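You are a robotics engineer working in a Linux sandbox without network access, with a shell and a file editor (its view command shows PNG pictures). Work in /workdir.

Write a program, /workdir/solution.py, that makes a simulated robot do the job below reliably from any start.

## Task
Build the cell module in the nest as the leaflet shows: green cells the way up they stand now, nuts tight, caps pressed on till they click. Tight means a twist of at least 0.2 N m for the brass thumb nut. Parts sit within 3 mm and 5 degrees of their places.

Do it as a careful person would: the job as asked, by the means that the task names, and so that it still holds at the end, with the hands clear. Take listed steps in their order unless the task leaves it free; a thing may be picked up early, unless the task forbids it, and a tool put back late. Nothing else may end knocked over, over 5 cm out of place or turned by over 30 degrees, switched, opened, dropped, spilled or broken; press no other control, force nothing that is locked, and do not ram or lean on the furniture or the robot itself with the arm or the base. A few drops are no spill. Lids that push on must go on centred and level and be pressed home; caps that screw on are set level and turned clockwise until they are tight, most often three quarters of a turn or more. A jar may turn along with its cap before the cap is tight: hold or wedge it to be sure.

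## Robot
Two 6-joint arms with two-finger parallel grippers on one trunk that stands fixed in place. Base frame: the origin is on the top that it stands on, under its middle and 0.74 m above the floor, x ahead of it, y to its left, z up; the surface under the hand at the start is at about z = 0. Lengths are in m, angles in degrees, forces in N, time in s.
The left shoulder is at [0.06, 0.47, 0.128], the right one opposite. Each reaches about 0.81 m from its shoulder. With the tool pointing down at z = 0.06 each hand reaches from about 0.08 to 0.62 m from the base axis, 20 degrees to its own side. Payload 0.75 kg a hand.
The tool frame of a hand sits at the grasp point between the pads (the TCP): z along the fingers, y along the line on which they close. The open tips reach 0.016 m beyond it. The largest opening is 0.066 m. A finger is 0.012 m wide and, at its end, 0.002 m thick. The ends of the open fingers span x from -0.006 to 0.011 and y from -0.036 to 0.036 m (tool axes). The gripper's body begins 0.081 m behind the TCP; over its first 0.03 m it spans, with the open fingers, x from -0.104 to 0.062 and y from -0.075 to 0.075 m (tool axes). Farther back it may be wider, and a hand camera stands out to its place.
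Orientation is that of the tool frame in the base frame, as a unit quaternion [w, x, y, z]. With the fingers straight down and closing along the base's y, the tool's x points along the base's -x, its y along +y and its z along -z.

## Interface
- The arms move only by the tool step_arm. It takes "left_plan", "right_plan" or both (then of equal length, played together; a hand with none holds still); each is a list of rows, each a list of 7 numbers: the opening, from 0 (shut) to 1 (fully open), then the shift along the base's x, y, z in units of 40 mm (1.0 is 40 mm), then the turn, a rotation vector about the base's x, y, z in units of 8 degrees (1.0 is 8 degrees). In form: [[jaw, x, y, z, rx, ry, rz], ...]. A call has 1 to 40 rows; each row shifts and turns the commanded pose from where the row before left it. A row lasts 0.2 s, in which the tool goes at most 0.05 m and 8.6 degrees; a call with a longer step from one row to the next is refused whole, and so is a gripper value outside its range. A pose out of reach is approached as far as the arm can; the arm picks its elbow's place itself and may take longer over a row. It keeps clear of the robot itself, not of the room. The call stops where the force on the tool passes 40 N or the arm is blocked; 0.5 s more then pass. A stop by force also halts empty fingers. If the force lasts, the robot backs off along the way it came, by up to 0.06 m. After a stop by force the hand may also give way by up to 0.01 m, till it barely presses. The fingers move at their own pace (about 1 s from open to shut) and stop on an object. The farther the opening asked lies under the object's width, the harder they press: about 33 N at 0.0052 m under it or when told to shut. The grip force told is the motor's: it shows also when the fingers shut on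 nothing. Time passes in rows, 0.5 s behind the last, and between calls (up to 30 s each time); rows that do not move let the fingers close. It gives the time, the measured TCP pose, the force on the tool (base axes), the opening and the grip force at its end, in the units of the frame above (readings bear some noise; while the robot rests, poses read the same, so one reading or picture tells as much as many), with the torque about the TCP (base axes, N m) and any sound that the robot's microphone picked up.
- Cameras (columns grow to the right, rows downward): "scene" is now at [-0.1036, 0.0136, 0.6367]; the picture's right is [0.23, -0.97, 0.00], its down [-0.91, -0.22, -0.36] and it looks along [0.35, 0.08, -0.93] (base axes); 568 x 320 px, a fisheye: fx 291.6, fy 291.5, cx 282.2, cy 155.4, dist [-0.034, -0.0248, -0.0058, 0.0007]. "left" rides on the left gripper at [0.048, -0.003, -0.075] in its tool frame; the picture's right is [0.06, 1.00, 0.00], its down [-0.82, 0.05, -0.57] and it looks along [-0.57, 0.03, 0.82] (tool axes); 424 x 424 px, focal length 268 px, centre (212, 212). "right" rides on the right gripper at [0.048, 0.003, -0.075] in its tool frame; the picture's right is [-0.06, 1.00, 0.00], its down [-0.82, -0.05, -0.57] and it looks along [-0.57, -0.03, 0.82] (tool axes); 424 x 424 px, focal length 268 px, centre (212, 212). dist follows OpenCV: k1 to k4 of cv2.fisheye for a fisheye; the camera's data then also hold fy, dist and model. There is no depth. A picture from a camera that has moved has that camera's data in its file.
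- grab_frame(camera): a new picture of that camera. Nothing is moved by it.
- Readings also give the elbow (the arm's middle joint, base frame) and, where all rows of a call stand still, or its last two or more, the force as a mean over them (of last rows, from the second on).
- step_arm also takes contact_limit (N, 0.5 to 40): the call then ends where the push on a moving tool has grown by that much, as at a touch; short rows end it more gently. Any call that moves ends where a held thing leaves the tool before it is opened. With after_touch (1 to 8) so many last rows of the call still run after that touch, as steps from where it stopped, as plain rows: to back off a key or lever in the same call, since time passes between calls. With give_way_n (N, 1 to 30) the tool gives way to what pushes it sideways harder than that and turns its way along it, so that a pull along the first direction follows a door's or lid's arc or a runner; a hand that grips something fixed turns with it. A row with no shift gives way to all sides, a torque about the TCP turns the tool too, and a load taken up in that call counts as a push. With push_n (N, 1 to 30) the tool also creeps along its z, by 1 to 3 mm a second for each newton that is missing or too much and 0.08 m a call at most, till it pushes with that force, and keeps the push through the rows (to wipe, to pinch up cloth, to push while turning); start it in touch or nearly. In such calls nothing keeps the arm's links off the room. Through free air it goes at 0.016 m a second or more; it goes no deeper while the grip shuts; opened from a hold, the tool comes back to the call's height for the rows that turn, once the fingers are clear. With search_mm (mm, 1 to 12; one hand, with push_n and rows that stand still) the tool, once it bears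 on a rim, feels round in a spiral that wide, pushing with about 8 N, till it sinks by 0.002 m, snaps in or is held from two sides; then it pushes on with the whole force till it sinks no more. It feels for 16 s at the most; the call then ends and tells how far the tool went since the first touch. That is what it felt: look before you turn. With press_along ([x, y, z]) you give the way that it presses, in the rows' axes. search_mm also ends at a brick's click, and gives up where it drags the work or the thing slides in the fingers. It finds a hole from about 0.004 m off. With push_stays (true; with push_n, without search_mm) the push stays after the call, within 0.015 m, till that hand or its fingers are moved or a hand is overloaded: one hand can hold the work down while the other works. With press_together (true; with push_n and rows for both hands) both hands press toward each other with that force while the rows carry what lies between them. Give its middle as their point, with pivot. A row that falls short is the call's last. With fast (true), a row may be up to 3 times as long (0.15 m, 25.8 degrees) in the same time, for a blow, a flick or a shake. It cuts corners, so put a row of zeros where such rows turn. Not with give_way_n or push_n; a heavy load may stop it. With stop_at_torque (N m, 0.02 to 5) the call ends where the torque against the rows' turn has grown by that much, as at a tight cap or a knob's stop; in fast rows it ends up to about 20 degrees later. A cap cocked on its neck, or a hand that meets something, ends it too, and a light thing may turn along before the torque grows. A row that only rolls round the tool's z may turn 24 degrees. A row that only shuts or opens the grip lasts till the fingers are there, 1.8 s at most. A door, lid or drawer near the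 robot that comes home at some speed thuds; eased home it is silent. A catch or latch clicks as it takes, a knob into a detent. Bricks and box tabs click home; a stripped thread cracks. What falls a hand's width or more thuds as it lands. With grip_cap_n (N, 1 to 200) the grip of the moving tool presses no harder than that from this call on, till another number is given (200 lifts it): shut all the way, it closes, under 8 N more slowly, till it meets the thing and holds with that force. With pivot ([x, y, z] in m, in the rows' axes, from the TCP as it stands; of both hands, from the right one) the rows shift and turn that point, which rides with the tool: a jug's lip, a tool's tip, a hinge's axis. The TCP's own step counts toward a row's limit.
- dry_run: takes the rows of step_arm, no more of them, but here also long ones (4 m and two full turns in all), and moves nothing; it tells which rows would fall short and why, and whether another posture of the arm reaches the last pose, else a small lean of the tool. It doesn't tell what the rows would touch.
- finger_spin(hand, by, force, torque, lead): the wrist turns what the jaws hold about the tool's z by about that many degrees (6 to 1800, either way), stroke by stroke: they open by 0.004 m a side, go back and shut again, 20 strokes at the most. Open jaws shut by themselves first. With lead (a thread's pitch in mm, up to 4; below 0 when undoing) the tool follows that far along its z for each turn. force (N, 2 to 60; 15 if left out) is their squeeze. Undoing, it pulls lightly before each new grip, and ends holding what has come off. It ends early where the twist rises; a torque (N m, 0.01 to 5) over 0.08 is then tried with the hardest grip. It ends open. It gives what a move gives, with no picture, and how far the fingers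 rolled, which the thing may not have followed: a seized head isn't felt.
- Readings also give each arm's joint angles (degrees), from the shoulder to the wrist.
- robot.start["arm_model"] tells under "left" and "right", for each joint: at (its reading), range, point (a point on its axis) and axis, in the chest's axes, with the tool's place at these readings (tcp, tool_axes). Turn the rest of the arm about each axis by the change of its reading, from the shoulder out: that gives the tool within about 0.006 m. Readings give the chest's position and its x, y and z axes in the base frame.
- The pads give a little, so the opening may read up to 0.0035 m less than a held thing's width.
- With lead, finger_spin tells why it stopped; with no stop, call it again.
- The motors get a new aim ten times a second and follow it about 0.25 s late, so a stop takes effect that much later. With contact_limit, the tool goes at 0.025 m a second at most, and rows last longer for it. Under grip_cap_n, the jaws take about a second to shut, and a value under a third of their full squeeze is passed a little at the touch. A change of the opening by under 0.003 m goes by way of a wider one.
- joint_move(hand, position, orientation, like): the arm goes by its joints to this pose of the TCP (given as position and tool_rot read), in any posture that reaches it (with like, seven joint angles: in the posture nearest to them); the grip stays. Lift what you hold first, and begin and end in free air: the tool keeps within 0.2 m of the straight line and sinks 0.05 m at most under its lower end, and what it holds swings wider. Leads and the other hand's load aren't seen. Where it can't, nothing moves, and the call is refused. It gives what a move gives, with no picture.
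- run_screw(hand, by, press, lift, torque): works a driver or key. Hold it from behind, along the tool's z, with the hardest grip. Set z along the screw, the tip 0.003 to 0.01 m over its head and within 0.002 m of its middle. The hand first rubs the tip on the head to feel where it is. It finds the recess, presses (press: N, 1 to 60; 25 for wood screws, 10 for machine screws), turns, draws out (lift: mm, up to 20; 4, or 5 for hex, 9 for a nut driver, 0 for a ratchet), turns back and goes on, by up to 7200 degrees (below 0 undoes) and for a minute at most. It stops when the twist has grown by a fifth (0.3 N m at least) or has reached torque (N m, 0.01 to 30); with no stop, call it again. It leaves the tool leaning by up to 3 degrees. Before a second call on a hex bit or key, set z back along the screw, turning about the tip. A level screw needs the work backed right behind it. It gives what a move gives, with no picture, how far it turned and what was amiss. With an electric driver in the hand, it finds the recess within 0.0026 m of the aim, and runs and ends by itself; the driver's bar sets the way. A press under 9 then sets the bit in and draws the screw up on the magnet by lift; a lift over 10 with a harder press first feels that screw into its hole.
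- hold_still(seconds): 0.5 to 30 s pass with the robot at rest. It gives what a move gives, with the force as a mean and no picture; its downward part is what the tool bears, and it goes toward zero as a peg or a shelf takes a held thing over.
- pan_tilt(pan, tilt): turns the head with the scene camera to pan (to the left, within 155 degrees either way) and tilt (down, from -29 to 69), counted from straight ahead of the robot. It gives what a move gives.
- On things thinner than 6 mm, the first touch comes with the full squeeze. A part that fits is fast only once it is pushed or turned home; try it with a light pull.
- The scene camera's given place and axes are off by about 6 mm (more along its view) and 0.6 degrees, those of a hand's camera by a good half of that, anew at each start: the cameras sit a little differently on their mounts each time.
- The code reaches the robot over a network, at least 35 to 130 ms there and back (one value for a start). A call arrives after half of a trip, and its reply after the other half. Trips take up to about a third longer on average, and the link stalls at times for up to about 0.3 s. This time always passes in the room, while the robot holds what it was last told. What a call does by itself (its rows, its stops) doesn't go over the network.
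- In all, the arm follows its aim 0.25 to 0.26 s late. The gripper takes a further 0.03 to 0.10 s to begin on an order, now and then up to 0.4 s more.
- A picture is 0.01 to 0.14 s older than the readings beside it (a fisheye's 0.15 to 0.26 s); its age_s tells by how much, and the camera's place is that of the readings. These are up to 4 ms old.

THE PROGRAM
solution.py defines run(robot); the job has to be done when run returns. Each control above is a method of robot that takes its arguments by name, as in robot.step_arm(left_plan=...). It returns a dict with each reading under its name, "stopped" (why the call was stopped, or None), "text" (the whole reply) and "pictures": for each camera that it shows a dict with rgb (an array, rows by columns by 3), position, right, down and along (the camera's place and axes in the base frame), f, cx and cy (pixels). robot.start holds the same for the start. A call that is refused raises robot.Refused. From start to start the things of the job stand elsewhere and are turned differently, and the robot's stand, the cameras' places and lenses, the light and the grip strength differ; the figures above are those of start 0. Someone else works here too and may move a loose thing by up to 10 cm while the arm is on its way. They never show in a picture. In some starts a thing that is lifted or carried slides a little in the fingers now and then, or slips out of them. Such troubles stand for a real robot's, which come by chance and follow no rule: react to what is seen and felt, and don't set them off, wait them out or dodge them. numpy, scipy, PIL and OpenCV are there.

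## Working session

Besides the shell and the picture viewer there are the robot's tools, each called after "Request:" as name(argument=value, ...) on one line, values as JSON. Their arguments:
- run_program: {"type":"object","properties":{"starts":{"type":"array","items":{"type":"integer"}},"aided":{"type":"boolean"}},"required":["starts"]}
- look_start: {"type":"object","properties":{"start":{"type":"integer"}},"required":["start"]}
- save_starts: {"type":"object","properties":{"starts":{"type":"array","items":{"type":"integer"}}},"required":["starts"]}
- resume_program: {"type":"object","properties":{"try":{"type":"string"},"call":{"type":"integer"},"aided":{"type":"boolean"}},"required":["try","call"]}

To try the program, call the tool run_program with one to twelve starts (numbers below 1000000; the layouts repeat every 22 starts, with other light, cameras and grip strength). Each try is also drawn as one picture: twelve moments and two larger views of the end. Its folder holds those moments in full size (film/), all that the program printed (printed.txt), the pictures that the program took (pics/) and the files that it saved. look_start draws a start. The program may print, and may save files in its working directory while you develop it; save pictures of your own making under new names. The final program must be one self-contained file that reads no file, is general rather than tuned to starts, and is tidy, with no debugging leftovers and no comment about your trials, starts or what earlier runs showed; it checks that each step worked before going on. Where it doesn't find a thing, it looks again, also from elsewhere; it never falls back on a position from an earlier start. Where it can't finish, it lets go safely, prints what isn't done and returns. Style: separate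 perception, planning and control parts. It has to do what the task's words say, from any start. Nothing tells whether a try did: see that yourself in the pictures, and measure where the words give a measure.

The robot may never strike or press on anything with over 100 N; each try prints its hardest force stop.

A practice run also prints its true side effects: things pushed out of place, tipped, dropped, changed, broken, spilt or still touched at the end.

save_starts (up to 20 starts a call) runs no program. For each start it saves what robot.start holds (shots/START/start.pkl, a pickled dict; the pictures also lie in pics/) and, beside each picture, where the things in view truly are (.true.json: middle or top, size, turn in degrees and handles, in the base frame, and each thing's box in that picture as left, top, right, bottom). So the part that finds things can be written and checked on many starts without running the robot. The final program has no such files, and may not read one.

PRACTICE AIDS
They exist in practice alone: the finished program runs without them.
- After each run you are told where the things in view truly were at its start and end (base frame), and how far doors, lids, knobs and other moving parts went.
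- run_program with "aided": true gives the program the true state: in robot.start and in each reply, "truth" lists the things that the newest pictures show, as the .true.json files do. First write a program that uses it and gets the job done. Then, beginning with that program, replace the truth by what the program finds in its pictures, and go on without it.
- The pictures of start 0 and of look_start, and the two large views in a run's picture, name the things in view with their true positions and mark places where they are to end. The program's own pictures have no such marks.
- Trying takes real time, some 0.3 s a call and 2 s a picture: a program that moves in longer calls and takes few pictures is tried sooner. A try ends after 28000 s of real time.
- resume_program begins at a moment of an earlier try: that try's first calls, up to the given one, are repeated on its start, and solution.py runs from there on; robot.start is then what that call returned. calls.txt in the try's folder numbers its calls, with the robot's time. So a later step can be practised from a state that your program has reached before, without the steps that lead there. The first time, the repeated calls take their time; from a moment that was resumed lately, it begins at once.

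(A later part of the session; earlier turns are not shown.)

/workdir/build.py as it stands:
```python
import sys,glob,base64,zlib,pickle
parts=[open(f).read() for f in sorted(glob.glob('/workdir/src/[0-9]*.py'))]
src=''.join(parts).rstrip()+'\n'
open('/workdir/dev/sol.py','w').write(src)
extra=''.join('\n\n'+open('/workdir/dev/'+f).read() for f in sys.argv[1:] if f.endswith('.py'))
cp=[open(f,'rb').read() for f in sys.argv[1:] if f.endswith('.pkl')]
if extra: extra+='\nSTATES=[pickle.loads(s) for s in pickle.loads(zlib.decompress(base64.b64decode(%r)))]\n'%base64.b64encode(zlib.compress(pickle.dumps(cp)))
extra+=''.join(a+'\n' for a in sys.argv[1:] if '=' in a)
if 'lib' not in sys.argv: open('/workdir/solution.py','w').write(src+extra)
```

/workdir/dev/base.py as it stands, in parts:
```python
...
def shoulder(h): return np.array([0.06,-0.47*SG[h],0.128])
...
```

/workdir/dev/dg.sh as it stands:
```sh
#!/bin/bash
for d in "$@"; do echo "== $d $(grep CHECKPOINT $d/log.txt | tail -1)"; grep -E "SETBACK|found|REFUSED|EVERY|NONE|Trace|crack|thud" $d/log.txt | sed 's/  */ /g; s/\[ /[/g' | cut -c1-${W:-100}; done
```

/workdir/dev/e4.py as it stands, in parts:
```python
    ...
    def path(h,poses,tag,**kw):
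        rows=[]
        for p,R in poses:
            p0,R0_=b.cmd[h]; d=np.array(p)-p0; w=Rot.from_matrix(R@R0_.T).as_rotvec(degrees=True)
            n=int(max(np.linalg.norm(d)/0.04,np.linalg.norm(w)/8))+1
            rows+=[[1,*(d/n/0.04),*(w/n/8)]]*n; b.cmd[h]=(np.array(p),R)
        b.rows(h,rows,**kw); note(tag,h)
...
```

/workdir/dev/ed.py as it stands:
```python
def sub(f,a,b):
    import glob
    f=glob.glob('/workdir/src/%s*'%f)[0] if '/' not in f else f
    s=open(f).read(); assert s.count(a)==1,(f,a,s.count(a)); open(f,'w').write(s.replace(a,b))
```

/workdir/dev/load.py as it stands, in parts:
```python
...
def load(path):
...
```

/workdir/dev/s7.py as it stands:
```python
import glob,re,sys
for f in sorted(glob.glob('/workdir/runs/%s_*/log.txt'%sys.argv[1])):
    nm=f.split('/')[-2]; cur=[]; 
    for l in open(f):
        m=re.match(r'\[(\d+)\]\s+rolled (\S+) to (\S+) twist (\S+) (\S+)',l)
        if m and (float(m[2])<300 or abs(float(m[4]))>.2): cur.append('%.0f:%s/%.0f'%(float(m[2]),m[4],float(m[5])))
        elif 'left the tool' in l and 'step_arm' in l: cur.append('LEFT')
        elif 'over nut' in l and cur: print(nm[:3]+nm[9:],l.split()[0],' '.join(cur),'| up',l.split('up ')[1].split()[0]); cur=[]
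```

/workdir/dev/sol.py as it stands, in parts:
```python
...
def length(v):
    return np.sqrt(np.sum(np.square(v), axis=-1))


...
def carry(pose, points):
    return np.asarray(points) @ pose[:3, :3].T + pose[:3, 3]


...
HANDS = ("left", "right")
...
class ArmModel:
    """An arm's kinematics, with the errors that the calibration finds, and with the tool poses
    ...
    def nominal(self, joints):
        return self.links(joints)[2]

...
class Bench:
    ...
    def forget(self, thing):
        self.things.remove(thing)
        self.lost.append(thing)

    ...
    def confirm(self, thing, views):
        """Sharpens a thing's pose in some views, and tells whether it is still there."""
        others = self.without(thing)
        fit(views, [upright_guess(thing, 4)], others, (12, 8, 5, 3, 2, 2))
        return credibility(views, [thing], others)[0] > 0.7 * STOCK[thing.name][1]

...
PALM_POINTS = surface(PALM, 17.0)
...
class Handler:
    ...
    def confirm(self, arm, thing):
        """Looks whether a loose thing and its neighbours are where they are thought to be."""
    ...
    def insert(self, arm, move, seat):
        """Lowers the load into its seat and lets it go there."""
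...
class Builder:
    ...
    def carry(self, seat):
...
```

View /workdir/runs/027_start20/film.png

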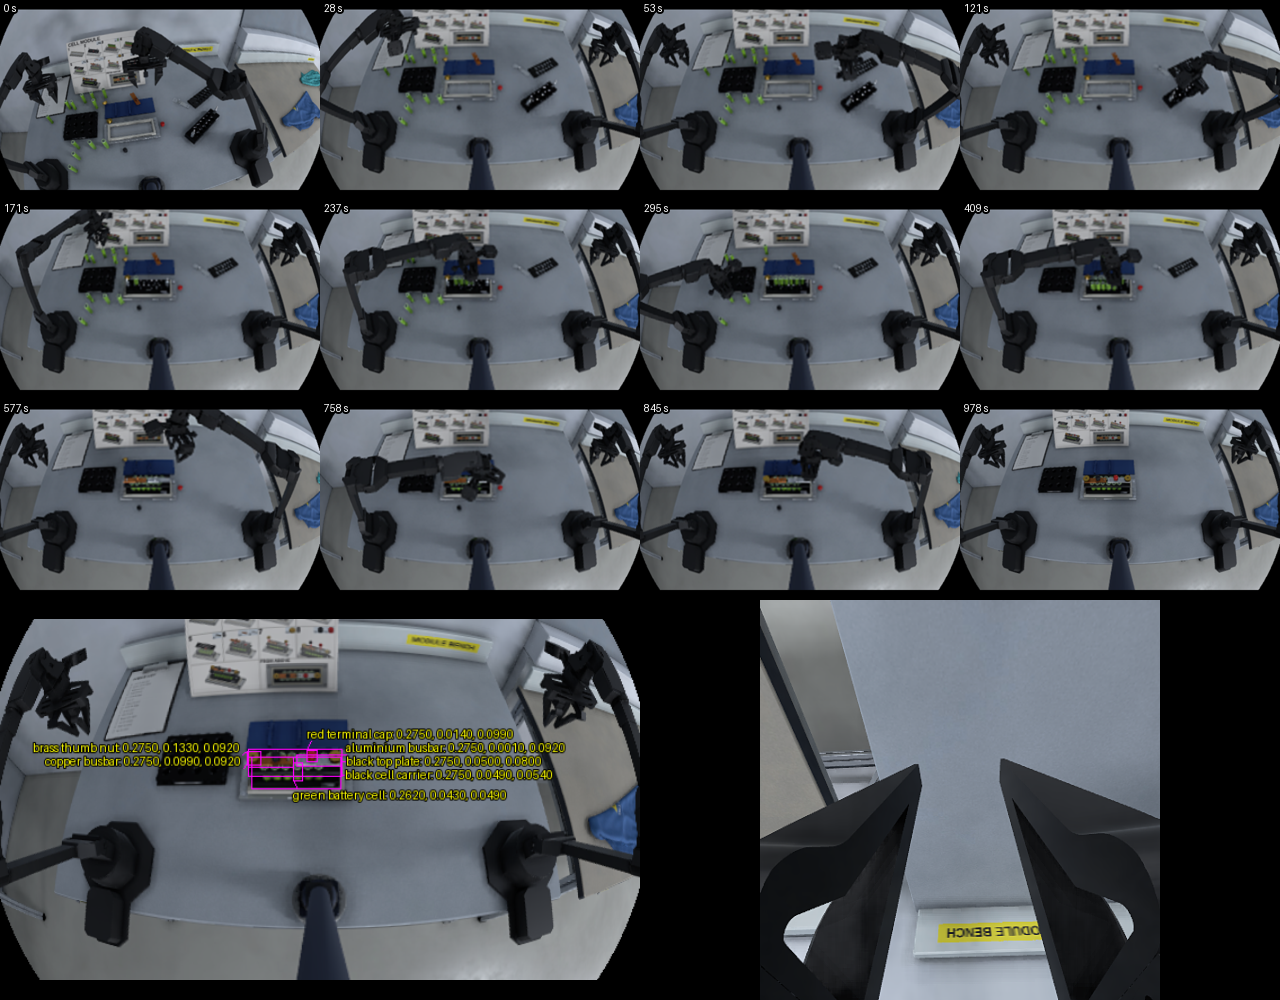

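```bash
cd /workdir && awk -F'[][]' '$2>=288 && $2<=312' runs/027_start51/log.txt | sed 's/  */ /g' | cut -c1-330; echo ....; awk -F'[][]' '$2>=398 && $2<=436' runs/027_start51/log.txt | sed 's/  */ /g' | cut -c1-230; echo; awk -F'[][]' '$2>=425 && $2<=460' runs/027_start61/log.txt | sed 's/  */ /g' | cut -c1-230
```

```text
[288] bring [-0.48 0.67 12.33 0.18 0.03 -0.44] [ 0.3 -2.3 4.5]
[289] sight 0.83 moved [-0.16 0.01 -0.09 -0.04 -0.2 0.01] slack [ 0.42 -0.57 -1.03] off [ 0.79 -0.84 10.42 -0.2 -0.16 -0.46]
[292] over cell 0.81 [0.24 0.51 0.37 0.29 0.01 0. ] side 0.6 up 0.4 ptp 0.1 slack [ 0.05 -0.6 -1.04]
[292] CHECKPOINT 9 cell t=0 cpu 99
[292] CHECKPOINT 10 cell t=0 cpu 99
[292] PLAN cell left cost 0.90 final [163.7 410.5 0. ] [ 0. 0. -75.] lean 8 7 grip [ 3.8 0. 68.6] [ -0. -172.5 -0. ] open 32 32
[294] confirm cell True 0.73 [ 0.32 0.53 -0. -0. -0. -0. ]
[296] >> step_arm ('', ["left hand out of reach, approached as far as the arm can: row 2 (row 2: the arm would meet the robot's body; short by 0.008 m and 0.0 degrees)"])
[296] SETBACK the arm fell short
[296] CHECKPOINT 10 cell t=393 cpu 100
[296] PLAN cell left cost 0.90 final [164. 411. -0.] [-0. -0. 15.] lean 7 7 grip [ 3.8 0. 68.6] [ -0. -172.5 -0. ] open 32 32
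[299] confirm cell True 0.80 [-0.09 -0.02 -0. 0. -0. 0. ]
[301] >> step_arm ('', ["left hand out of reach, approached as far as the arm can: row 2 (row 2: the arm would meet the robot's body; short by 0.009 m and 0.0 degrees)"])
[301] SETBACK the arm fell short
[301] CHECKPOINT 10 cell t=400 cpu 100
[301] PLAN cell left cost 0.97 final [163.9 411. -0. ] [ 0. 0. -30.] lean 15 15 grip [ 5. 0. 68.] [ 0. -165. 0.] open 32 32
[304] confirm cell True 0.82 [ 0.05 0.06 0. -0. 0. -0. ]
[309] shut 16.8 [ 0.4 -0.6 6.5]
[312] sight 0.95 moved [ 0.3 0.05 0.25 -0.09 0.36 -0.06] slack [-0.27 0.13 0.98] off [-1.54 2.07 82.74 0.01 0.59 -0.45]
....
[399] confirm copper bar True 0.53 [ 1.21 -0.09 -0.34 -0.45 1.39 -0.28]
[404] shut 8.6 [-8.2 11.1 1.4]
[405] set_down [123.6 75.1 6.3] [-17. -40.9 129.8]
[407] sight 0.88 moved [-1.08 -0.04 0.76 0. -3.66 0.02] slack [0. 0. 0.] off [ 0.89 -1.14 44.11 -2.58 2.34 -0.44]
[408] bring [ 1.28 -0.67 14.55 0.13 -0.17 0.12] [ 1.4 -1. 4. ]
[409] bring [ 0.76 0.26 5.42 0.18 -0.2 -0.07] [ 0. -1.3 3.9]
[410] bring [ 0.28 0.56 -0.06 0.11 -0.02 0.17] [1.1 0.1 5.9]
[413] confirm copper bar True 0.28 [ 0.04 0.61 -0.33 -0.57 -0.17 -1.68]
[413] CHECKPOINT 14 copper bar t=0 cpu 126
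[413] PLAN copper bar left cost 2.70 final [123.6 75.7 6. ] [-17.9 -39.9 128.5] lean 15 20 grip [-13. -6.6 29.9] [-116.4 -116.4 -20.5] open 24 24
[415] confirm copper bar True 0.37 [ 1.07 0.86 -0.29 -0.12 0.34 -0.38]
[420] shut 0.1 [ 0.3 -0.5 3.6]
[423] shut 0.1 [-0.4 1.7 -5.5]
[424] SETBACK the fingers missed the copper bar
[424] FORGET copper bar [124.7 76.6 5.7] [-17.7 -39.5 128.2]
[424] CHECKPOINT 14 copper bar t=592 cpu 127
[433] found copper bar 0.72 [125.1 76.2 -0. ] [ 0. -0. 133.2] tilt 0
[433] PLAN copper bar left cost 0.01 final [125.1 76.2 -0. ] [ 0. -0. 133.2] lean 0 0 grip [-15.5 0. 29. ] [180. -0. 0.] open 24 24
[436] confirm copper bar True 0.90 [ 0.32 0.12 -0. -0. -0. 0.05]

[425] sight 0.60 moved [ 0.83 0.36 -2.48 0.12 2.58 -1.1 ] slack [-0.1 0.48 1.05] off [-1.66 1.8 63.9 2.62 0.19 1.16]
[426] bring [ 0.32 0.16 27.68 0.25 -0.1 -0.02] [ 5.6 -15.2 0.8]
[427] sight 0.71 moved [-0.7 0. 2.01 0.05 -1.97 -0.19] slack [-0.29 0.58 1.67] off [-0.02 -0.47 26.29 -1.68 0.03 0.11]
[428] bring [-0.62 1.5 23.53 0.12 -0.06 0.19] [-4. 12.7 -3.2]
[429] bring [ 0.36 -0.78 22.07 0.03 -0.14 -0.12] [-3.9 10.3 -1.8]
[430] bring [-0.04 -1.73 20.45 -0.33 -0.03 -0.19] [ 2.2 -7.1 2.7]
[431] >> step_arm stopped in row 8 (left hand): the force on the tool changed by as much as w
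[431] bring [-0.39 0.56 11.95 -0.23 -0.18 -0.11] [-4. 9.9 -3.8]
[432] bring [ 1.21 0.95 7.05 0.17 -0.01 0.27] [0. 1.2 6.4]
[433] bring [0.94 0.68 3.35 0.29 0.12 0.15] [-0.5 0.1 7.3]
[434] bring [-0.07 0.14 1.75 0.4 0.17 0. ] [-1.1 4.2 4.2]
[435] sight 0.74 moved [-0.34 -0.18 -0.65 0. -1.09 1. ] slack [0.16 0.31 1.61] off [ 0.03 -0.55 2.37 -0.72 0.23 -1.06]
[439] over aluminium bar 0.53 [-0.45 -0.47 3.78 -3.6 -0.66 -0.64] side 1.1 up 3.1 ptp 6.0 slack [-0.21 0.46 1.16]
[439] SETBACK the aluminium bar does not sit in its seat
[439] FORGET aluminium bar [225.5 50.9 84.8] [ -2.3 -3.3 -90. ]
[439] CHECKPOINT 15 aluminium bar t=0 cpu 148
[448] over aluminium bar 0.63 [-0.53 -0.55 0.16 0.04 -0.78 -0.83] side 1.4 up 0.2 ptp 0.4 slack [0. 0. 0.]
[448] found aluminium bar 0.84 [225.4 50.8 81.1] [ 0.6 -0.6 -90.2] tilt 1
[458] over aluminium bar 0.65 [-0.18 -0.53 0.29 0.15 -1.28 -0.64] side 1.0 up 0.3 ptp 0.7 slack [0. 0. 0.]
[458] CHECKPOINT 16 nut t=0 cpu 152
[458] PLAN nut left cost 0.10 final [141.5 67. 0. ] [ -0. 0. -14.7] lean 7 7 grip [-1.4 0. 19.9] [ 0. 172.5 0. ] open 40 40
```

```bash
cd /workdir && grep -l "robot's body" runs/*/log.txt; for f in $(grep -l "robot's body" runs/02*/log.txt); do echo == $f; grep -B6 "robot's body" $f | grep -E "PLAN|robot's body" | sed 's/  */ /g; s/left hand out of reach, approached as far as the arm can//' | cut -c1-200; done; cat src/25_robot.py
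```

```text
runs/022_start35/log.txt
runs/026_start39/log.txt
runs/027_start51/log.txt
== runs/022_start35/log.txt
[384] PLAN cell right cost 9.54 via [102. -37.5 0. ] [ 0. 0. -15.] [198.9 175. 10. ] [ 17.6 -89.7 17.3] lean 38 52 grip [ 9.5 0. 63.1] [ 0. -127.5 0. ] open 32 32
[386] >> step_arm ('', ["right hand out of reach, approached as far as the arm can: row 37 (row 37: the arm would meet the robot's body; short by 0.027 m and 2.0 degrees)"])
== runs/026_start39/log.txt
[351] PLAN cell left cost 0.78 final [173. 491.5 -0. ] [-0. -0. 15.] lean 15 15 grip [ 5. 0. 68.] [ 0. -165. 0.] open 32 32
[355] >> step_arm ('', [": row 2 (row 2: the arm would meet the robot's body; short by 0.007 m and 0.0 degrees)"])
[355] PLAN cell left cost 0.57 final [173.6 492.7 -0. ] [ 0. -0. -30.] lean 7 7 grip [ 3.8 0. 68.6] [ -0. -172.5 -0. ] open 32 32
[360] >> step_arm ('', [": row 2 (row 2: the arm would meet the robot's body; short by 0.008 m and 0.0 degrees)"])
[360] PLAN cell left cost 0.78 final [173.4 492.6 -0. ] [ 0. -0. 45.] lean 15 15 grip [ 5. 0. 68.] [ 0. -165. 0.] open 32 32
[365] >> step_arm ('', [": row 2 (row 2: the arm would meet the robot's body; short by 0.009 m and 0.0 degrees)"])
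[365] PLAN cell left cost 1.10 final [173.1 492.6 -0. ] [ -0. 0. -150.] lean 8 8 grip [ 1.2 0. 69.2] [ 0. 172.5 0. ] open 32 32
[370] >> step_arm ('', [": row 2 (row 2: the arm would meet the robot's body; short by 0.011 m and 0.0 degrees)"])
== runs/027_start51/log.txt
[292] PLAN cell left cost 0.90 final [163.7 410.5 0. ] [ 0. 0. -75.] lean 8 7 grip [ 3.8 0. 68.6] [ -0. -172.5 -0. ] open 32 32
[296] >> step_arm ('', [": row 2 (row 2: the arm would meet the robot's body; short by 0.008 m and 0.0 degrees)"])
[296] PLAN cell left cost 0.90 final [164. 411. -0.] [-0. -0. 15.] lean 7 7 grip [ 3.8 0. 68.6] [ -0. -172.5 -0. ] open 32 32
[301] >> step_arm ('', [": row 2 (row 2: the arm would meet the robot's body; short by 0.009 m and 0.0 degrees)"])
# ======================================================================================
# The robot's geometry
# ======================================================================================

HANDS = ("left", "right")
FULL_OPENING = 66.0
UPPER_ARM, FOREARM, WRIST_TO_TOOL = np.array([59.5, 0, 300.0]), 300.0, 200.0
JOINT_LOW = np.array([-175, -104, 2, -175, -105, -175.0])
JOINT_HIGH = np.array([175, 70, 178, 175, 126, 175.0])
MAST_ENDS = np.array([(-5, 0, 100), (-140, 0, 500.0)])


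def tool_axes(heading, pitch=0.0, roll=0.0):
    """Fingers down, leaning by pitch towards the heading; the camera is on the rear side."""
    return turn(Z * heading) @ turn(-Y * pitch) @ turn(X * roll) @ np.diag([-1.0, 1, -1])


class ArmModel:
    """An arm's kinematics, with the errors that the calibration finds, and with the tool poses
    that plans should shun because something has just gone wrong there."""

    # Joint offsets (6), the camera's shift and turn on its mount (6), the shoulder's (5).
    ERROR_SPREAD = np.array([1.5, 1, 1, 3, 3, 3, 3, 3, 3, 0.35, 0.35, 0.35, 3, 3, 2, 0.4, 0.4])

    def __init__(self, hand):
        self.hand = hand
        self.side = 1 if hand == "left" else -1
        self.shoulder = np.array([60.0, 470.0 * self.side, 128.0])
        self.mount, self.shunned = np.eye(4), []
        self.errors = np.zeros(len(self.ERROR_SPREAD))

    def links(self, joints):
        """The nominal poses of upper arm, forearm and tool."""
        upper = frame(self.shoulder, turn(-self.side * Z * joints[0]) @ turn(Y * joints[1]))
        fore = upper @ frame(UPPER_ARM, turn(Y * joints[2]))
        wrist = (turn(-self.side * Z * joints[3]) @ turn(Y * joints[4])
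                 @ turn(-self.side * Z * joints[5]))
        return upper, fore, fore @ frame(FOREARM * Z + WRIST_TO_TOOL * wrist[:, 2], wrist)

    def nominal(self, joints):
        return self.links(joints)[2]

    def body(self, joints, opening):
        """The arm's moving parts as things."""
        shapes = (UPPER_ARM_SHAPE, FOREARM_SHAPE, hand_shape(round(opening)))
        return [Thing("arm", shape, self.stand(self.errors) @ pose)
                for shape, pose in zip(shapes, self.links(joints + self.errors[:6]))]

    def jacobian(self, joints):
        """The tool's shift and turn for one degree of each joint."""
        pose = self.nominal(joints)
        changes = np.array([self.nominal(joints + change) - pose for change in 1e-4 * np.eye(6)]) / 1e-4
        spins = changes[:, :3, :3] @ pose[:3, :3].T
        return np.vstack([changes[:, :3, 3].T, np.degrees(spins[:, [2, 0, 1], [1, 2, 0]]).T])

    def stand(self, errors):
        return nudged(frame(self.shoulder), np.append(errors[12:], 0)) @ frame(-self.shoulder)

    def tool(self, joints, errors=None):
        """Where the tool truly is at these joint readings."""
        errors = self.errors if errors is None else errors
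        return self.stand(errors) @ self.nominal(joints + errors[:6])

    def camera_in_tool(self, errors=None):
        return nudged(self.mount, (self.errors if errors is None else errors)[6:12])

    def camera(self, joints, errors=None):
        return self.tool(joints, errors) @ self.camera_in_tool(errors)

    def effects(self, joints):
        """How the camera is nudged by one unit of each error."""
        camera = self.camera(joints)
        return np.transpose([step_between(camera, self.camera(joints, self.errors + change))
                             for change in 0.01 * np.eye(len(self.errors))]) / 0.01

    def nominal_joints(self, poses):
        """Joint angles for a stack of nominal tool poses; NaN where they are out of reach."""
        axes = poses[..., :3, :3]
        wrist = poses[..., :3, 3] - WRIST_TO_TOOL * axes[..., 2] - self.shoulder
        upper, crook = length(UPPER_ARM), math.atan2(UPPER_ARM[0], UPPER_ARM[2])
        cosine = (dot(wrist, wrist) - upper ** 2 - FOREARM ** 2) / (2 * upper * FOREARM)
        bend = np.arccos(np.where(np.abs(cosine) < 1, cosine, np.nan))
        swing = np.arctan2(wrist[..., 1], wrist[..., 0])
        lean = (np.arctan2(length(wrist[..., :2]), wrist[..., 2])
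                - np.arctan2(FOREARM * np.sin(bend), upper + FOREARM * np.cos(bend)))
        outward = np.stack([np.cos(swing), np.sin(swing), 0 * swing], axis=-1)
        sine, cosine = np.sin(lean + bend)[..., None], np.cos(lean + bend)[..., None]
        fore = np.stack([cosine * outward - sine * Z, np.cross(Z, outward),
                         sine * outward + cosine * Z], axis=-2)
        rest = fore @ axes
        return np.degrees(np.stack([
            -self.side * swing, lean - crook, bend + crook,
            -self.side * np.arctan2(rest[..., 1, 2], rest[..., 0, 2]),
            np.arccos(np.clip(rest[..., 2, 2], -1, 1)),
            -self.side * np.arctan2(rest[..., 2, 1], -rest[..., 2, 0])], axis=-1))

    def joints(self, poses):
        """The joint readings at which the tool is truly at these poses."""
        return self.nominal_joints(inverse(self.stand(self.errors)) @ poses) - self.errors[:6]

    def reaches(self, poses):
        """Whether the poses can be held with the arm clearly bent, off its joint limits and
        clear of the mast."""
        joints = self.joints(poses)
        within = (joints > JOINT_LOW + 4) & (joints < JOINT_HIGH - 4)
        return within.all(-1) & (joints[..., 2] > 28) & (joints[..., 4] > 15) & (self.mast_gap(joints) > 82)

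    def mast_gap(self, joints):
        """How far the forearm's axis stays from the mast's."""
        swing, lean, bend = np.radians(np.moveaxis(joints[..., :3, None], -2, 0))
        outward = np.cos(swing) * X - self.side * np.sin(swing) * Y
        upper, fore = lean + math.atan2(UPPER_ARM[0], UPPER_ARM[2]), lean + bend
        elbow = self.shoulder + length(UPPER_ARM) * (np.sin(upper) * outward + np.cos(upper) * Z)
        points = elbow + np.multiply.outer(np.linspace(60, FOREARM + 20, 7), np.sin(fore) * outward + np.cos(fore) * Z)
        return length(np.cross(points - MAST_ENDS[0], unit(MAST_ENDS[1] - MAST_ENDS[0]))).min(0)


# Sections of a finger: z, its span in x, and its span outwards from the opening.
FINGER = ((16, (-2.5, 7.5), (0, 1.5)), (-30, (-23, 20), (3.2, 24.5)),
          (-50, (-32, 25.4), (4.7, 28)), (-74, (-25, 18), (6.5, 28)))
TIP, PAD_X = FINGER[0][0], 2.5
PALM = [block((-31, 17), (-78, 78), (-97, -73)), block((-43, 20), (-30, 30), (-134, -97)),
        block((-118, -43), (-26, 26), (-138, -97)), block((17, 58), (-12, 12), (-93, -73)),
        block((-45, 45), (-45, 45), (-228, -134))]


@functools.cache
def fingers_shape(opening):
    return Shape([Solid([(x, side * (opening / 2 + y), z) for z, xs, ys in FINGER for x in xs for y in ys])
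                  for side in (-1, 1)])


@functools.cache
def hand_shape(opening):
    return Shape([*PALM, *fingers_shape(opening).solids])


UPPER_ARM_SHAPE = Shape([block((-25, 25), (-55, 55), (-30, 325)), block((0, 90), (-55, 55), (265, 335))])
FOREARM_SHAPE = Shape([block((-30, 30), (-50, 50), (-30, 320))])
ARM_STAND = Shape([drum(110, (0, 16)), drum(68, (16, 150)), block((-200, 0), (-50, 50), (0, 75))])
MAST = Shape([drum(52, (0, 65)), drum(40, (65, 112)), Solid(np.vstack([20 * spokes(12) + end for end in MAST_ENDS]))])
STANDS = [Thing("mast", MAST, np.eye(4)), *(Thing("stand", ARM_STAND, level(60, y)) for y in (-470, 470))]
```

```bash
cd /workdir/dev && cat > b1.py <<'EOF'
from load import *
import glob
def recs(f):
    with open(f,'rb') as h:
        while True:
            try: yield pickle.load(h)
            except EOFError: return
m=ArmModel('left'); rows=[]
for f in sorted(glob.glob('/workdir/runs/02[3-7]*/rec.pkl')):
    for n,(name,kw,r) in enumerate(recs(f)):
        if not isinstance(r,dict) or 'left_joint angles' not in r: continue
        for hand in HANDS:
            m=ArmModel(hand)
            j=np.delete(r[hand+'_joint angles'],2); T=m.nominal(j)
            rad=length(T[:2,3]-m.shoulder[:2])
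            bad="robot's body" in r['text'] and hand+' hand out' in r['text']
            if (rad<150 and T[2,3]<85 and name=='step_arm' and hand+'_plan' in kw and kw[hand+'_plan'][0][0]==0 and len(kw[hand+'_plan'])==1) or bad:
                P=carry(T,PALM_POINTS); rr=length(P[:,:2]-m.shoulder[:2])
                print(f.split('/')[-2][:3],n,hand,'BAD' if bad else '   ',j.round(0),'rad %.0f z %.0f'%(rad,T[2,3]),'palm r %.0f at z %.0f'%(rr.min(),P[rr.argmin(),2]), 'low r %.0f'%rr[P[:,2]<175].min())
EOF
python b1.py
```

```text
025 184 left     [ 58. -34. 153.   4.  62.  -2.] rad 142 z 65 palm r 84 at z 138 low r 84
025 307 left     [ 29. -31. 151.   0.  67.  -1.] rad 133 z 69 palm r 84 at z 149 low r 84
026 320 left     [ 30. -31. 151.   0.  67.  -2.] rad 133 z 69 palm r 84 at z 148 low r 84
026 355 left BAD [-11. -29. 144.   1.  80.   5.] rad 129 z 101 palm r 90 at z 186 low r 139
026 360 left BAD [ -2. -38. 148.  -4.  76. -30.] rad 127 z 102 palm r 78 at z 240 low r 117
026 365 left BAD [-20. -31. 144.   6.  80.  24.] rad 128 z 103 palm r 91 at z 188 low r 119
026 370 left BAD [ -13.  -38.  147.    2.   77. -162.] rad 122 z 104 palm r 22 at z 214 low r 139
026 379 left     [ -5. -35. 152.  -2.  69. 162.] rad 124 z 73 palm r 22 at z 183 low r 85
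027 296 left BAD [ 37. -36. 147.  -4.  75. -37.] rad 133 z 100 palm r 81 at z 239 low r 87
027 301 left BAD [ 22. -37. 147.   5.  75.  34.] rad 132 z 101 palm r 79 at z 238 low r 88
027 309 left     [ 30. -24. 148.   0.  71.  -1.] rad 134 z 68 palm r 95 at z 153 low r 95
027 336 left     [ -7. -33. 151.  -1.  68.  -5.] rad 128 z 71 palm r 78 at z 150 low r 78
```

```bash
cd /workdir/dev && cat > /tmp/e2.py <<'EOF'
import sys; sys.path.insert(0,'/workdir/dev')
from ed import sub
sub('60','''        """Puts the load down on the bench."""''','''        """Puts the load down on the bench. If it is let go aslant, it has to be looked for again."""''')
sub('60','''        thing.pose = pose
        self.confirm(arm, thing)
''','''        thing.pose = pose
        if 10 < thing.tilt < 60:
            self.bench.forget(thing)
        else:
            self.confirm(arm, thing)
''')
EOF
python /tmp/e2.py && cd .. && python build.py trace.py MAXCALLS=1300
```

```text
(no output)
```

Request:
run_program(starts=[57,58,24,28,40])

```text
start 57: the program ran to its end; ended at 1124 s after 744 calls; force stops 0; side effects: none; picture: runs/028_start57/film.png
truly, at the start (base frame, m): black cell carrier middle [0.172, -0.195, 0.042], turned -89.0 degrees; green battery cell middle [0.459, 0.411, 0.033], turned 164.0 degrees; green battery cell middle [0.488, 0.259, 0.033], turned 57.0 degrees; green battery cell middle [0.283, 0.488, 0.033], turned -171.0 degrees; green battery cell middle [0.099, 0.26, 0.033], turned -138.0 degrees; green battery cell middle [0.214, 0.261, 0.033], turned -20.0 degrees; green battery cell middle [0.137, 0.335, 0.033], turned -7.0 degrees; green battery cell middle [0.205, 0.038, 0.033], turned -51.0 degrees; green battery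 cell middle [0.207, 0.18, 0.033], turned 46.0 degrees; green battery cell middle [0.328, 0.519, 0.033], turned 15.0 degrees; green battery cell middle [0.423, 0.426, 0.033], turned -91.0 degrees; green battery cell middle [0.419, 0.279, 0.033], turned 80.0 degrees; green battery cell middle [0.225, 0.444, 0.033], turned -177.0 degrees; black top plate middle [0.454, -0.264, 0.009], turned 60.0 degrees; aluminium busbar middle [0.271, 0.068, 0.023], turned -80.0 degrees; copper busbar middle [0.465, 0.167, 0.014], turned -108.0 degrees
truly, at the end (base frame, m): black cell carrier middle [0.275, 0.1, 0.054], turned 90.0 degrees; green battery cell middle [0.287, 0.083, 0.049], turned 108.0 degrees; green battery cell middle [0.263, 0.138, 0.049], turned 22.0 degrees; green battery cell middle [0.287, 0.127, 0.049], turned 131.0 degrees; green battery cell middle [0.263, 0.094, 0.049], turned -122.0 degrees; green battery cell middle [0.262, 0.073, 0.049], turned -7.0 degrees; green battery cell middle [0.263, 0.159, 0.049], turned 59.0 degrees; green battery cell middle [0.288, 0.148, 0.049], turned -68.0 degrees; green battery cell middle [0.287, 0.105, 0.049], turned -151.0 degrees; green battery cell middle [0.263, 0.116, 0.049], turned 50.0 degrees; green battery cell middle [0.287, 0.061, 0.049], turned 123.0 degrees; black top plate middle [0.276, 0.099, 0.08], turned 90.0 degrees; aluminium busbar middle [0.275, 0.051, 0.092], turned -90.0 degrees; copper busbar middle [0.276, 0.148, 0.092], turned 90.0 degrees; brass thumb nut middle [0.275, 0.016, 0.092], turned -31.0 degrees; red terminal cap middle [0.275, 0.064, 0.099], turned 83.0 degrees
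The module is built.

start 58: the program ran to its end; ended at 1202 s after 740 calls; force stops 0; side effects: none; picture: runs/028_start58/film.png
truly, at the start (base frame, m): black cell carrier middle [0.218, -0.272, 0.042], turned 0.0 degrees; green battery cell middle [0.528, 0.127, 0.033], turned -135.0 degrees; green battery cell middle [0.498, 0.21, 0.033], turned 102.0 degrees; green battery cell middle [0.106, 0.248, 0.033], turned -152.0 degrees; green battery cell middle [0.198, 0.24, 0.033], turned -129.0 degrees; green battery cell middle [0.092, 0.293, 0.033], turned -140.0 degrees; green battery cell middle [0.454, 0.216, 0.033], turned 18.0 degrees; green battery cell middle [0.166, 0.047, 0.033], turned 101.0 degrees; green battery cell middle [0.45, 0.284, 0.033], turned -80.0 degrees; green battery cell middle [0.214, 0.299, 0.033], turned -108.0 degrees; green battery cell middle [0.2, 0.128, 0.033], turned 45.0 degrees; green battery cell middle [0.389, 0.357, 0.033], turned 21.0 degrees; green battery cell middle [0.484, -0.015, 0.033], turned 7.0 degrees; black top plate middle [0.367, -0.263, 0.009], turned -86.0 degrees; aluminium busbar middle [0.441, -0.204, 0.011], turned 93.0 degrees; copper busbar middle [0.425, 0.074, 0.02], turned -17.0 degrees
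truly, at the end (base frame, m): black cell carrier middle [0.275, 0.0, 0.054], turned 90.0 degrees; green battery cell middle [0.263, -0.027, 0.049], turned -175.0 degrees; green battery cell middle [0.287, -0.039, 0.049], turned -104.0 degrees; green battery cell middle [0.263, -0.049, 0.049], turned 31.0 degrees; black top plate middle [0.275, 0.0, 0.08], turned -90.0 degrees; aluminium busbar middle [0.274, -0.049, 0.092], turned -90.0 degrees; copper busbar middle [0.275, 0.048, 0.092], turned 90.0 degrees; brass thumb nut middle [0.274, -0.084, 0.092], turned -136.0 degrees; red terminal cap middle [0.274, -0.036, 0.099], turned 179.0 degrees; brass thumb nut middle [0.276, 0.084, 0.092], turned -125.0 degrees; black terminal cap middle [0.275, 0.035, 0.099], turned -66.0 degrees; supply tray middle [0.335, 0.255, 0.011], turned -90.0 degrees; clipboard middle [0.585, 0.49, 0.009], turned -87.0 degrees
The module is built.

start 24: the program ran to its end; ended at 1147 s after 699 calls; force stops 0; side effects: none; picture: runs/028_start24/film.png
truly, at the start (base frame, m): black cell carrier middle [0.275, -0.401, 0.042], turned 96.0 degrees; green battery cell middle [0.288, 0.084, 0.033], turned -84.0 degrees; green battery cell middle [0.535, 0.188, 0.033], turned 128.0 degrees; green battery cell middle [0.189, 0.144, 0.033], turned -55.0 degrees; green battery cell middle [0.14, -0.095, 0.033], turned 16.0 degrees; green battery cell middle [0.288, 0.358, 0.009], turned 15.0 degrees; green battery cell middle [0.218, 0.303, 0.033], turned -112.0 degrees; green battery cell middle [0.496, 0.052, 0.033], turned -126.0 degrees; green battery cell middle [0.16, 0.095, 0.033], turned 77.0 degrees; green battery cell middle [0.509, 0.279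, 0.033], turned -10.0 degrees; green battery cell middle [0.434, 0.221, 0.033], turned -161.0 degrees; green battery cell middle [0.488, -0.05, 0.033], turned 71.0 degrees; green battery cell middle [0.248, 0.351, 0.033], turned -94.0 degrees; black top plate middle [0.426, -0.32, 0.009], turned -71.0 degrees; aluminium busbar middle [0.394, -0.255, 0.021], turned -15.0 degrees; copper busbar middle [0.376, -0.134, 0.017], turned 46.0 degrees
truly, at the end (base frame, m): black cell carrier middle [0.275, -0.05, 0.054], turned 90.0 degrees; green battery cell middle [0.263, 0.011, 0.049], turned -65.0 degrees; green battery cell middle [0.263, -0.011, 0.049], turned 150.0 degrees; black top plate middle [0.275, -0.05, 0.08], turned -90.0 degrees; aluminium busbar middle [0.274, -0.098, 0.092], turned -91.0 degrees; copper busbar middle [0.275, -0.001, 0.092], turned 90.0 degrees; brass thumb nut middle [0.276, 0.034, 0.092], turned -86.0 degrees; red terminal cap middle [0.275, -0.085, 0.099], turned 46.0 degrees; brass thumb nut middle [0.275, -0.134, 0.092], turned -37.0 degrees; black terminal cap middle [0.275, -0.014, 0.099], turned 75.0 degrees; supply tray middle [0.335, 0.205, 0.011], turned -90.0 degrees; clipboard middle [0.585, 0.44, 0.009], turned -87.0 degrees
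The module is built.

start 28: the program ran to its end; ended at 1159 s after 751 calls; force stops 0; side effects: none; picture: runs/028_start28/film.png
truly, at the start (base frame, m): black cell carrier middle [0.216, -0.25, 0.042], turned 24.0 degrees; green battery cell middle [0.364, 0.425, 0.033], turned 90.0 degrees; green battery cell middle [0.222, 0.184, 0.033], turned 57.0 degrees; green battery cell middle [0.15, 0.247, 0.033], turned -33.0 degrees; green battery cell middle [0.157, -0.064, 0.033], turned -71.0 degrees; green battery cell middle [0.295, 0.139, 0.033], turned 151.0 degrees; green battery cell middle [0.481, 0.148, 0.033], turned -77.0 degrees; green battery cell middle [0.21, 0.038, 0.033], turned 53.0 degrees; green battery cell middle [0.239, 0.374, 0.033], turned 19.0 degrees; green battery cell middle [0.265, 0.426, 0.033], turned -141.0 degrees; green battery cell middle [0.223, 0.322, 0.033], turned -60.0 degrees; green battery cell middle [0.425, 0.158, 0.033], turned -172.0 degrees; green battery cell middle [0.477, -0.08, 0.033], turned 136.0 degrees; black top plate middle [0.414, -0.302, 0.009], turned -115.0 degrees; aluminium busbar middle [0.388, -0.199, 0.016], turned -34.0 degrees; copper busbar middle [0.481, 0.299, 0.011], turned 45.0 degrees
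truly, at the end (base frame, m): black cell carrier middle [0.275, -0.001, 0.054], turned 90.0 degrees; green battery cell middle [0.288, 0.026, 0.049], turned 38.0 degrees; green battery cell middle [0.262, -0.028, 0.049], turned -32.0 degrees; green battery cell middle [0.287, -0.017, 0.049], turned -88.0 degrees; green battery cell middle [0.263, -0.005, 0.049], turned 120.0 degrees; green battery cell middle [0.262, -0.05, 0.049], turned -119.0 degrees; green battery cell middle [0.288, -0.04, 0.049], turned 45.0 degrees; green battery cell middle [0.288, 0.004, 0.049], turned -29.0 degrees; green battery cell middle [0.263, 0.016, 0.049], turned -73.0 degrees; green battery cell middle [0.287, -0.062, 0.049], turned 168.0 degrees; black top plate middle [0.275, -0.001, 0.08], turned -90.0 degrees; aluminium busbar middle [0.274, -0.05, 0.092], turned -90.0 degrees; copper busbar middle [0.276, 0.048, 0.092], turned 90.0 degrees; brass thumb nut middle [0.276, 0.083, 0.092], turned -9.0 degrees; red terminal cap middle [0.274, -0.037, 0.099], turned -166.0 degrees; brass thumb nut middle [0.275, -0.085, 0.092], turned 18.0 degrees
The module is built.

start 40: the program ran to its end; ended at 1698 s after 1008 calls; force stops 0; side effects: none; picture: runs/028_start40/film.png
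truly, at the start (base frame, m): black cell carrier middle [0.245, -0.17, 0.042], turned -101.0 degrees; green battery cell middle [0.346, 0.478, 0.033], turned -157.0 degrees; green battery cell middle [0.485, 0.152, 0.033], turned -111.0 degrees; green battery cell middle [0.489, 0.212, 0.033], turned 112.0 degrees; green battery cell middle [0.52, 0.382, 0.033], turned -96.0 degrees; green battery cell middle [0.136, 0.311, 0.033], turned 101.0 degrees; green battery cell middle [0.236, 0.463, 0.033], turned 128.0 degrees; green battery cell middle [0.059, 0.271, 0.033], turned -98.0 degrees; green battery cell middle [0.213, 0.197, 0.033], turned -115.0 degrees; green battery cell middle [0.207, 0.269, 0.033], turned -145.0 degrees; green battery cell middle [0.226, 0.512, 0.009], turned 103.0 degrees; green battery cell middle [0.351, 0.216, 0.009], turned 178.0 degrees; green battery cell middle [0.377, 0.292, 0.038], turned -9.0 degrees; black top plate middle [0.349, -0.185, 0.009], turned -93.0 degrees; aluminium busbar middle [0.453, 0.322, 0.011], turned -112.0 degrees; copper busbar middle [0.43, 0.007, 0.017], turned -73.0 degrees
truly, at the end (base frame, m): black cell carrier middle [0.275, 0.1, 0.054], turned 90.0 degrees; green battery cell middle [0.263, 0.095, 0.049], turned -137.0 degrees; green battery cell middle [0.263, 0.117, 0.049], turned 110.0 degrees; green battery cell middle [0.288, 0.084, 0.049], turned -159.0 degrees; green battery cell middle [0.288, 0.061, 0.049], turned 111.0 degrees; green battery cell middle [0.287, 0.128, 0.049], turned 68.0 degrees; green battery cell middle [0.288, 0.106, 0.049], turned -71.0 degrees; green battery cell middle [0.263, 0.161, 0.049], turned 150.0 degrees; green battery cell middle [0.288,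 0.04, 0.049], turned 174.0 degrees; green battery cell middle [0.263, 0.073, 0.049], turned -160.0 degrees; green battery cell middle [0.262, 0.051, 0.049], turned -28.0 degrees; green battery cell middle [0.263, 0.139, 0.049], turned -69.0 degrees; black top plate middle [0.275, 0.1, 0.08], turned -90.0 degrees; aluminium busbar middle [0.275, 0.052, 0.092], turned -90.0 degrees; copper busbar middle [0.276, 0.149, 0.092], turned 90.0 degrees; brass thumb nut middle [0.275, 0.016, 0.092], turned -147.0 degrees
The module is built.
```

```bash
cd /workdir && bash dev/dg.sh runs/028* ; python dev/s7.py '028'; grep -c snap runs/028*/log.txt
```

```text
== runs/028_start24 [699] CHECKPOINT end cpu 151
[85] found cell 0.64 [277.4 390.6 8.9] [58.1 75.7 -58.1] tilt 90
[525] SETBACK the nut is not where it was
[534] found nut 0.48 [495.4 -68.4 -0. ] [0. -0. -0.1] tilt 0
== runs/028_start28 [751] CHECKPOINT end cpu 154
[85] found black cap 0.75 [452.9 18. 8.7] [124.8 5.3 -124.8] tilt 90
[528] SETBACK the fingers missed the nut
[538] found nut 0.71 [270.3 86.5 85.3] [0.6 -0. -60.1] tilt 1
[691] SETBACK the black cap is not where it was
[700] found black cap 0.77 [105.7 -57.8 8.7] [-104.4 37.5 104.4] tilt 90
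== runs/028_start40 [1008] CHECKPOINT end cpu 255
[85] found cell 0.82 [352. 248.7 8.9] [70.3 68.6 -70.3] tilt 90
[85] found cell 0.67 [255.8 518.8 8.9] [121.1 12.5 -121.1] tilt 90
[114] SETBACK the cell is not where it was
[123] found cell 0.84 [260.2 521.8 8.9] [-6. 89.9 6. ] tilt 90
[349] SETBACK the cell slipped out of the fingers
[360] found cell 0.72 [266.2 525.1 8.9] [-3.4 90. 3.4] tilt 90
[631] SETBACK the cell slipped out of the fingers
[643] found cell 0.87 [65.4 -81.8 8.9] [-1.7 90. 1.7] tilt 90
== runs/028_start57 [744] CHECKPOINT end cpu 158
[402] SETBACK the copper bar does not sit in its seat
[411] found copper bar 0.81 [271.8 146.9 85.3] [-3.5 3.7 90.8] tilt 5
[673] SETBACK the fingers missed the nut
[683] found nut 0.57 [269.5 14.9 85. ] [0. -0.1 -75.7] tilt 0
== runs/028_start58 [740] CHECKPOINT end cpu 156
[85] found red cap 0.71 [179.6 48.5 5.6] [-5.6 36.6 1.8] tilt 37
[85] found copper bar 0.80 [422.4 71.7 8.6] [-22.4 4.1 -17.4] tilt 23
[250] SETBACK the cell slipped out of the fingers
[261] found cell 0.83 [198.2 132.2 -0. ] [-0. -0. -179.4] tilt 0
02824 [522] 288:-0.17/26 -0:0.23/26 2:0.36/26 2:0.45/26 | up 1.8
02824 [642] 45:-0.18/25 -0:0.19/25 2:0.34/25 2:0.37/26 2:0.37/26 3:0.35/25 2:0.37/25 2:0.41/26 3:0.34/26 4:0.14/26 1:0.36/26 4:0.20/25 2:0.28/25 | up 2.3
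02824 [651] 29:-0.04/24 0:0.28/24 1:0.58/24 | up 4.3
02828 [515] 314:0.25/25 | up 1.3
02828 [523] 72:-0.30/21 | up 5.6
02828 [562] 6:-0.23/26 0:0.06/25 2:0.23/25 2:0.31/25 3:0.25/25 3:0.16/25 2:0.37/24 2:0.34/24 2:0.35/24 3:0.20/24 1:0.39/24 2:0.40/24 2:0.56/24 | up 4.0
02828 [633] 314:0.26/25 | up 2.3
02828 [652] 4:-0.16/26 -0:0.23/25 2:0.34/26 2:0.36/26 3:0.33/26 2:0.34/26 3:0.29/26 2:0.29/26 4:0.11/26 2:0.22/26 3:0.14/26 2:0.19/25 2:0.28/25 | up 2.5
02828 [668] 41:-0.21/25 0:0.16/25 3:0.10/24 3:0.08/24 2:0.12/23 2:0.21/23 2:0.20/23 2:0.29/23 2:0.47/22 | up 1.8
02840 [781] LEFT | up 11.0
02840 [855] 58:-0.15/25 -0:0.21/25 1:0.40/25 3:0.39/25 3:0.32/25 3:0.32/26 3:0.25/26 2:0.31/25 3:0.21/26 3:0.18/25 2:0.20/25 2:0.28/25 2:0.30/25 | up 1.6
02840 [865] 33:-0.29/24 -0:0.14/24 0:0.50/24 | up 3.3
02840 [951] -0:0.22/25 2:0.35/25 2:0.38/25 2:0.42/25 | up 3.4
02857 [555] 35:-0.17/24 -0:0.15/24 1:0.45/24 | up 2.3
02857 [638] 314:0.26/26 | up 2.4
02857 [659] 20:-0.09/26 -0:0.25/26 2:0.34/26 3:0.27/26 3:0.24/26 2:0.33/26 3:0.09/26 3:0.16/25 2:0.19/25 2:0.16/25 2:0.21/25 2:0.26/25 3:0.26/24 | up 2.3
02857 [668] LEFT 115:-0.02/0 | up 8.6
02857 [696] 50:-0.32/24 -0:0.15/24 0:0.54/24 | up 3.8
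02858 [547] 299:-0.26/25 -0:0.16/25 1:0.40/25 3:0.43/25 | up 1.7
02858 [660] -0:0.20/25 2:0.38/25 2:0.36/25 2:0.37/25 2:0.48/25 | up 2.0
runs/028_start24/log.txt:2
runs/028_start28/log.txt:2
runs/028_start40/log.txt:2
runs/028_start57/log.txt:2
runs/028_start58/log.txt:2
```

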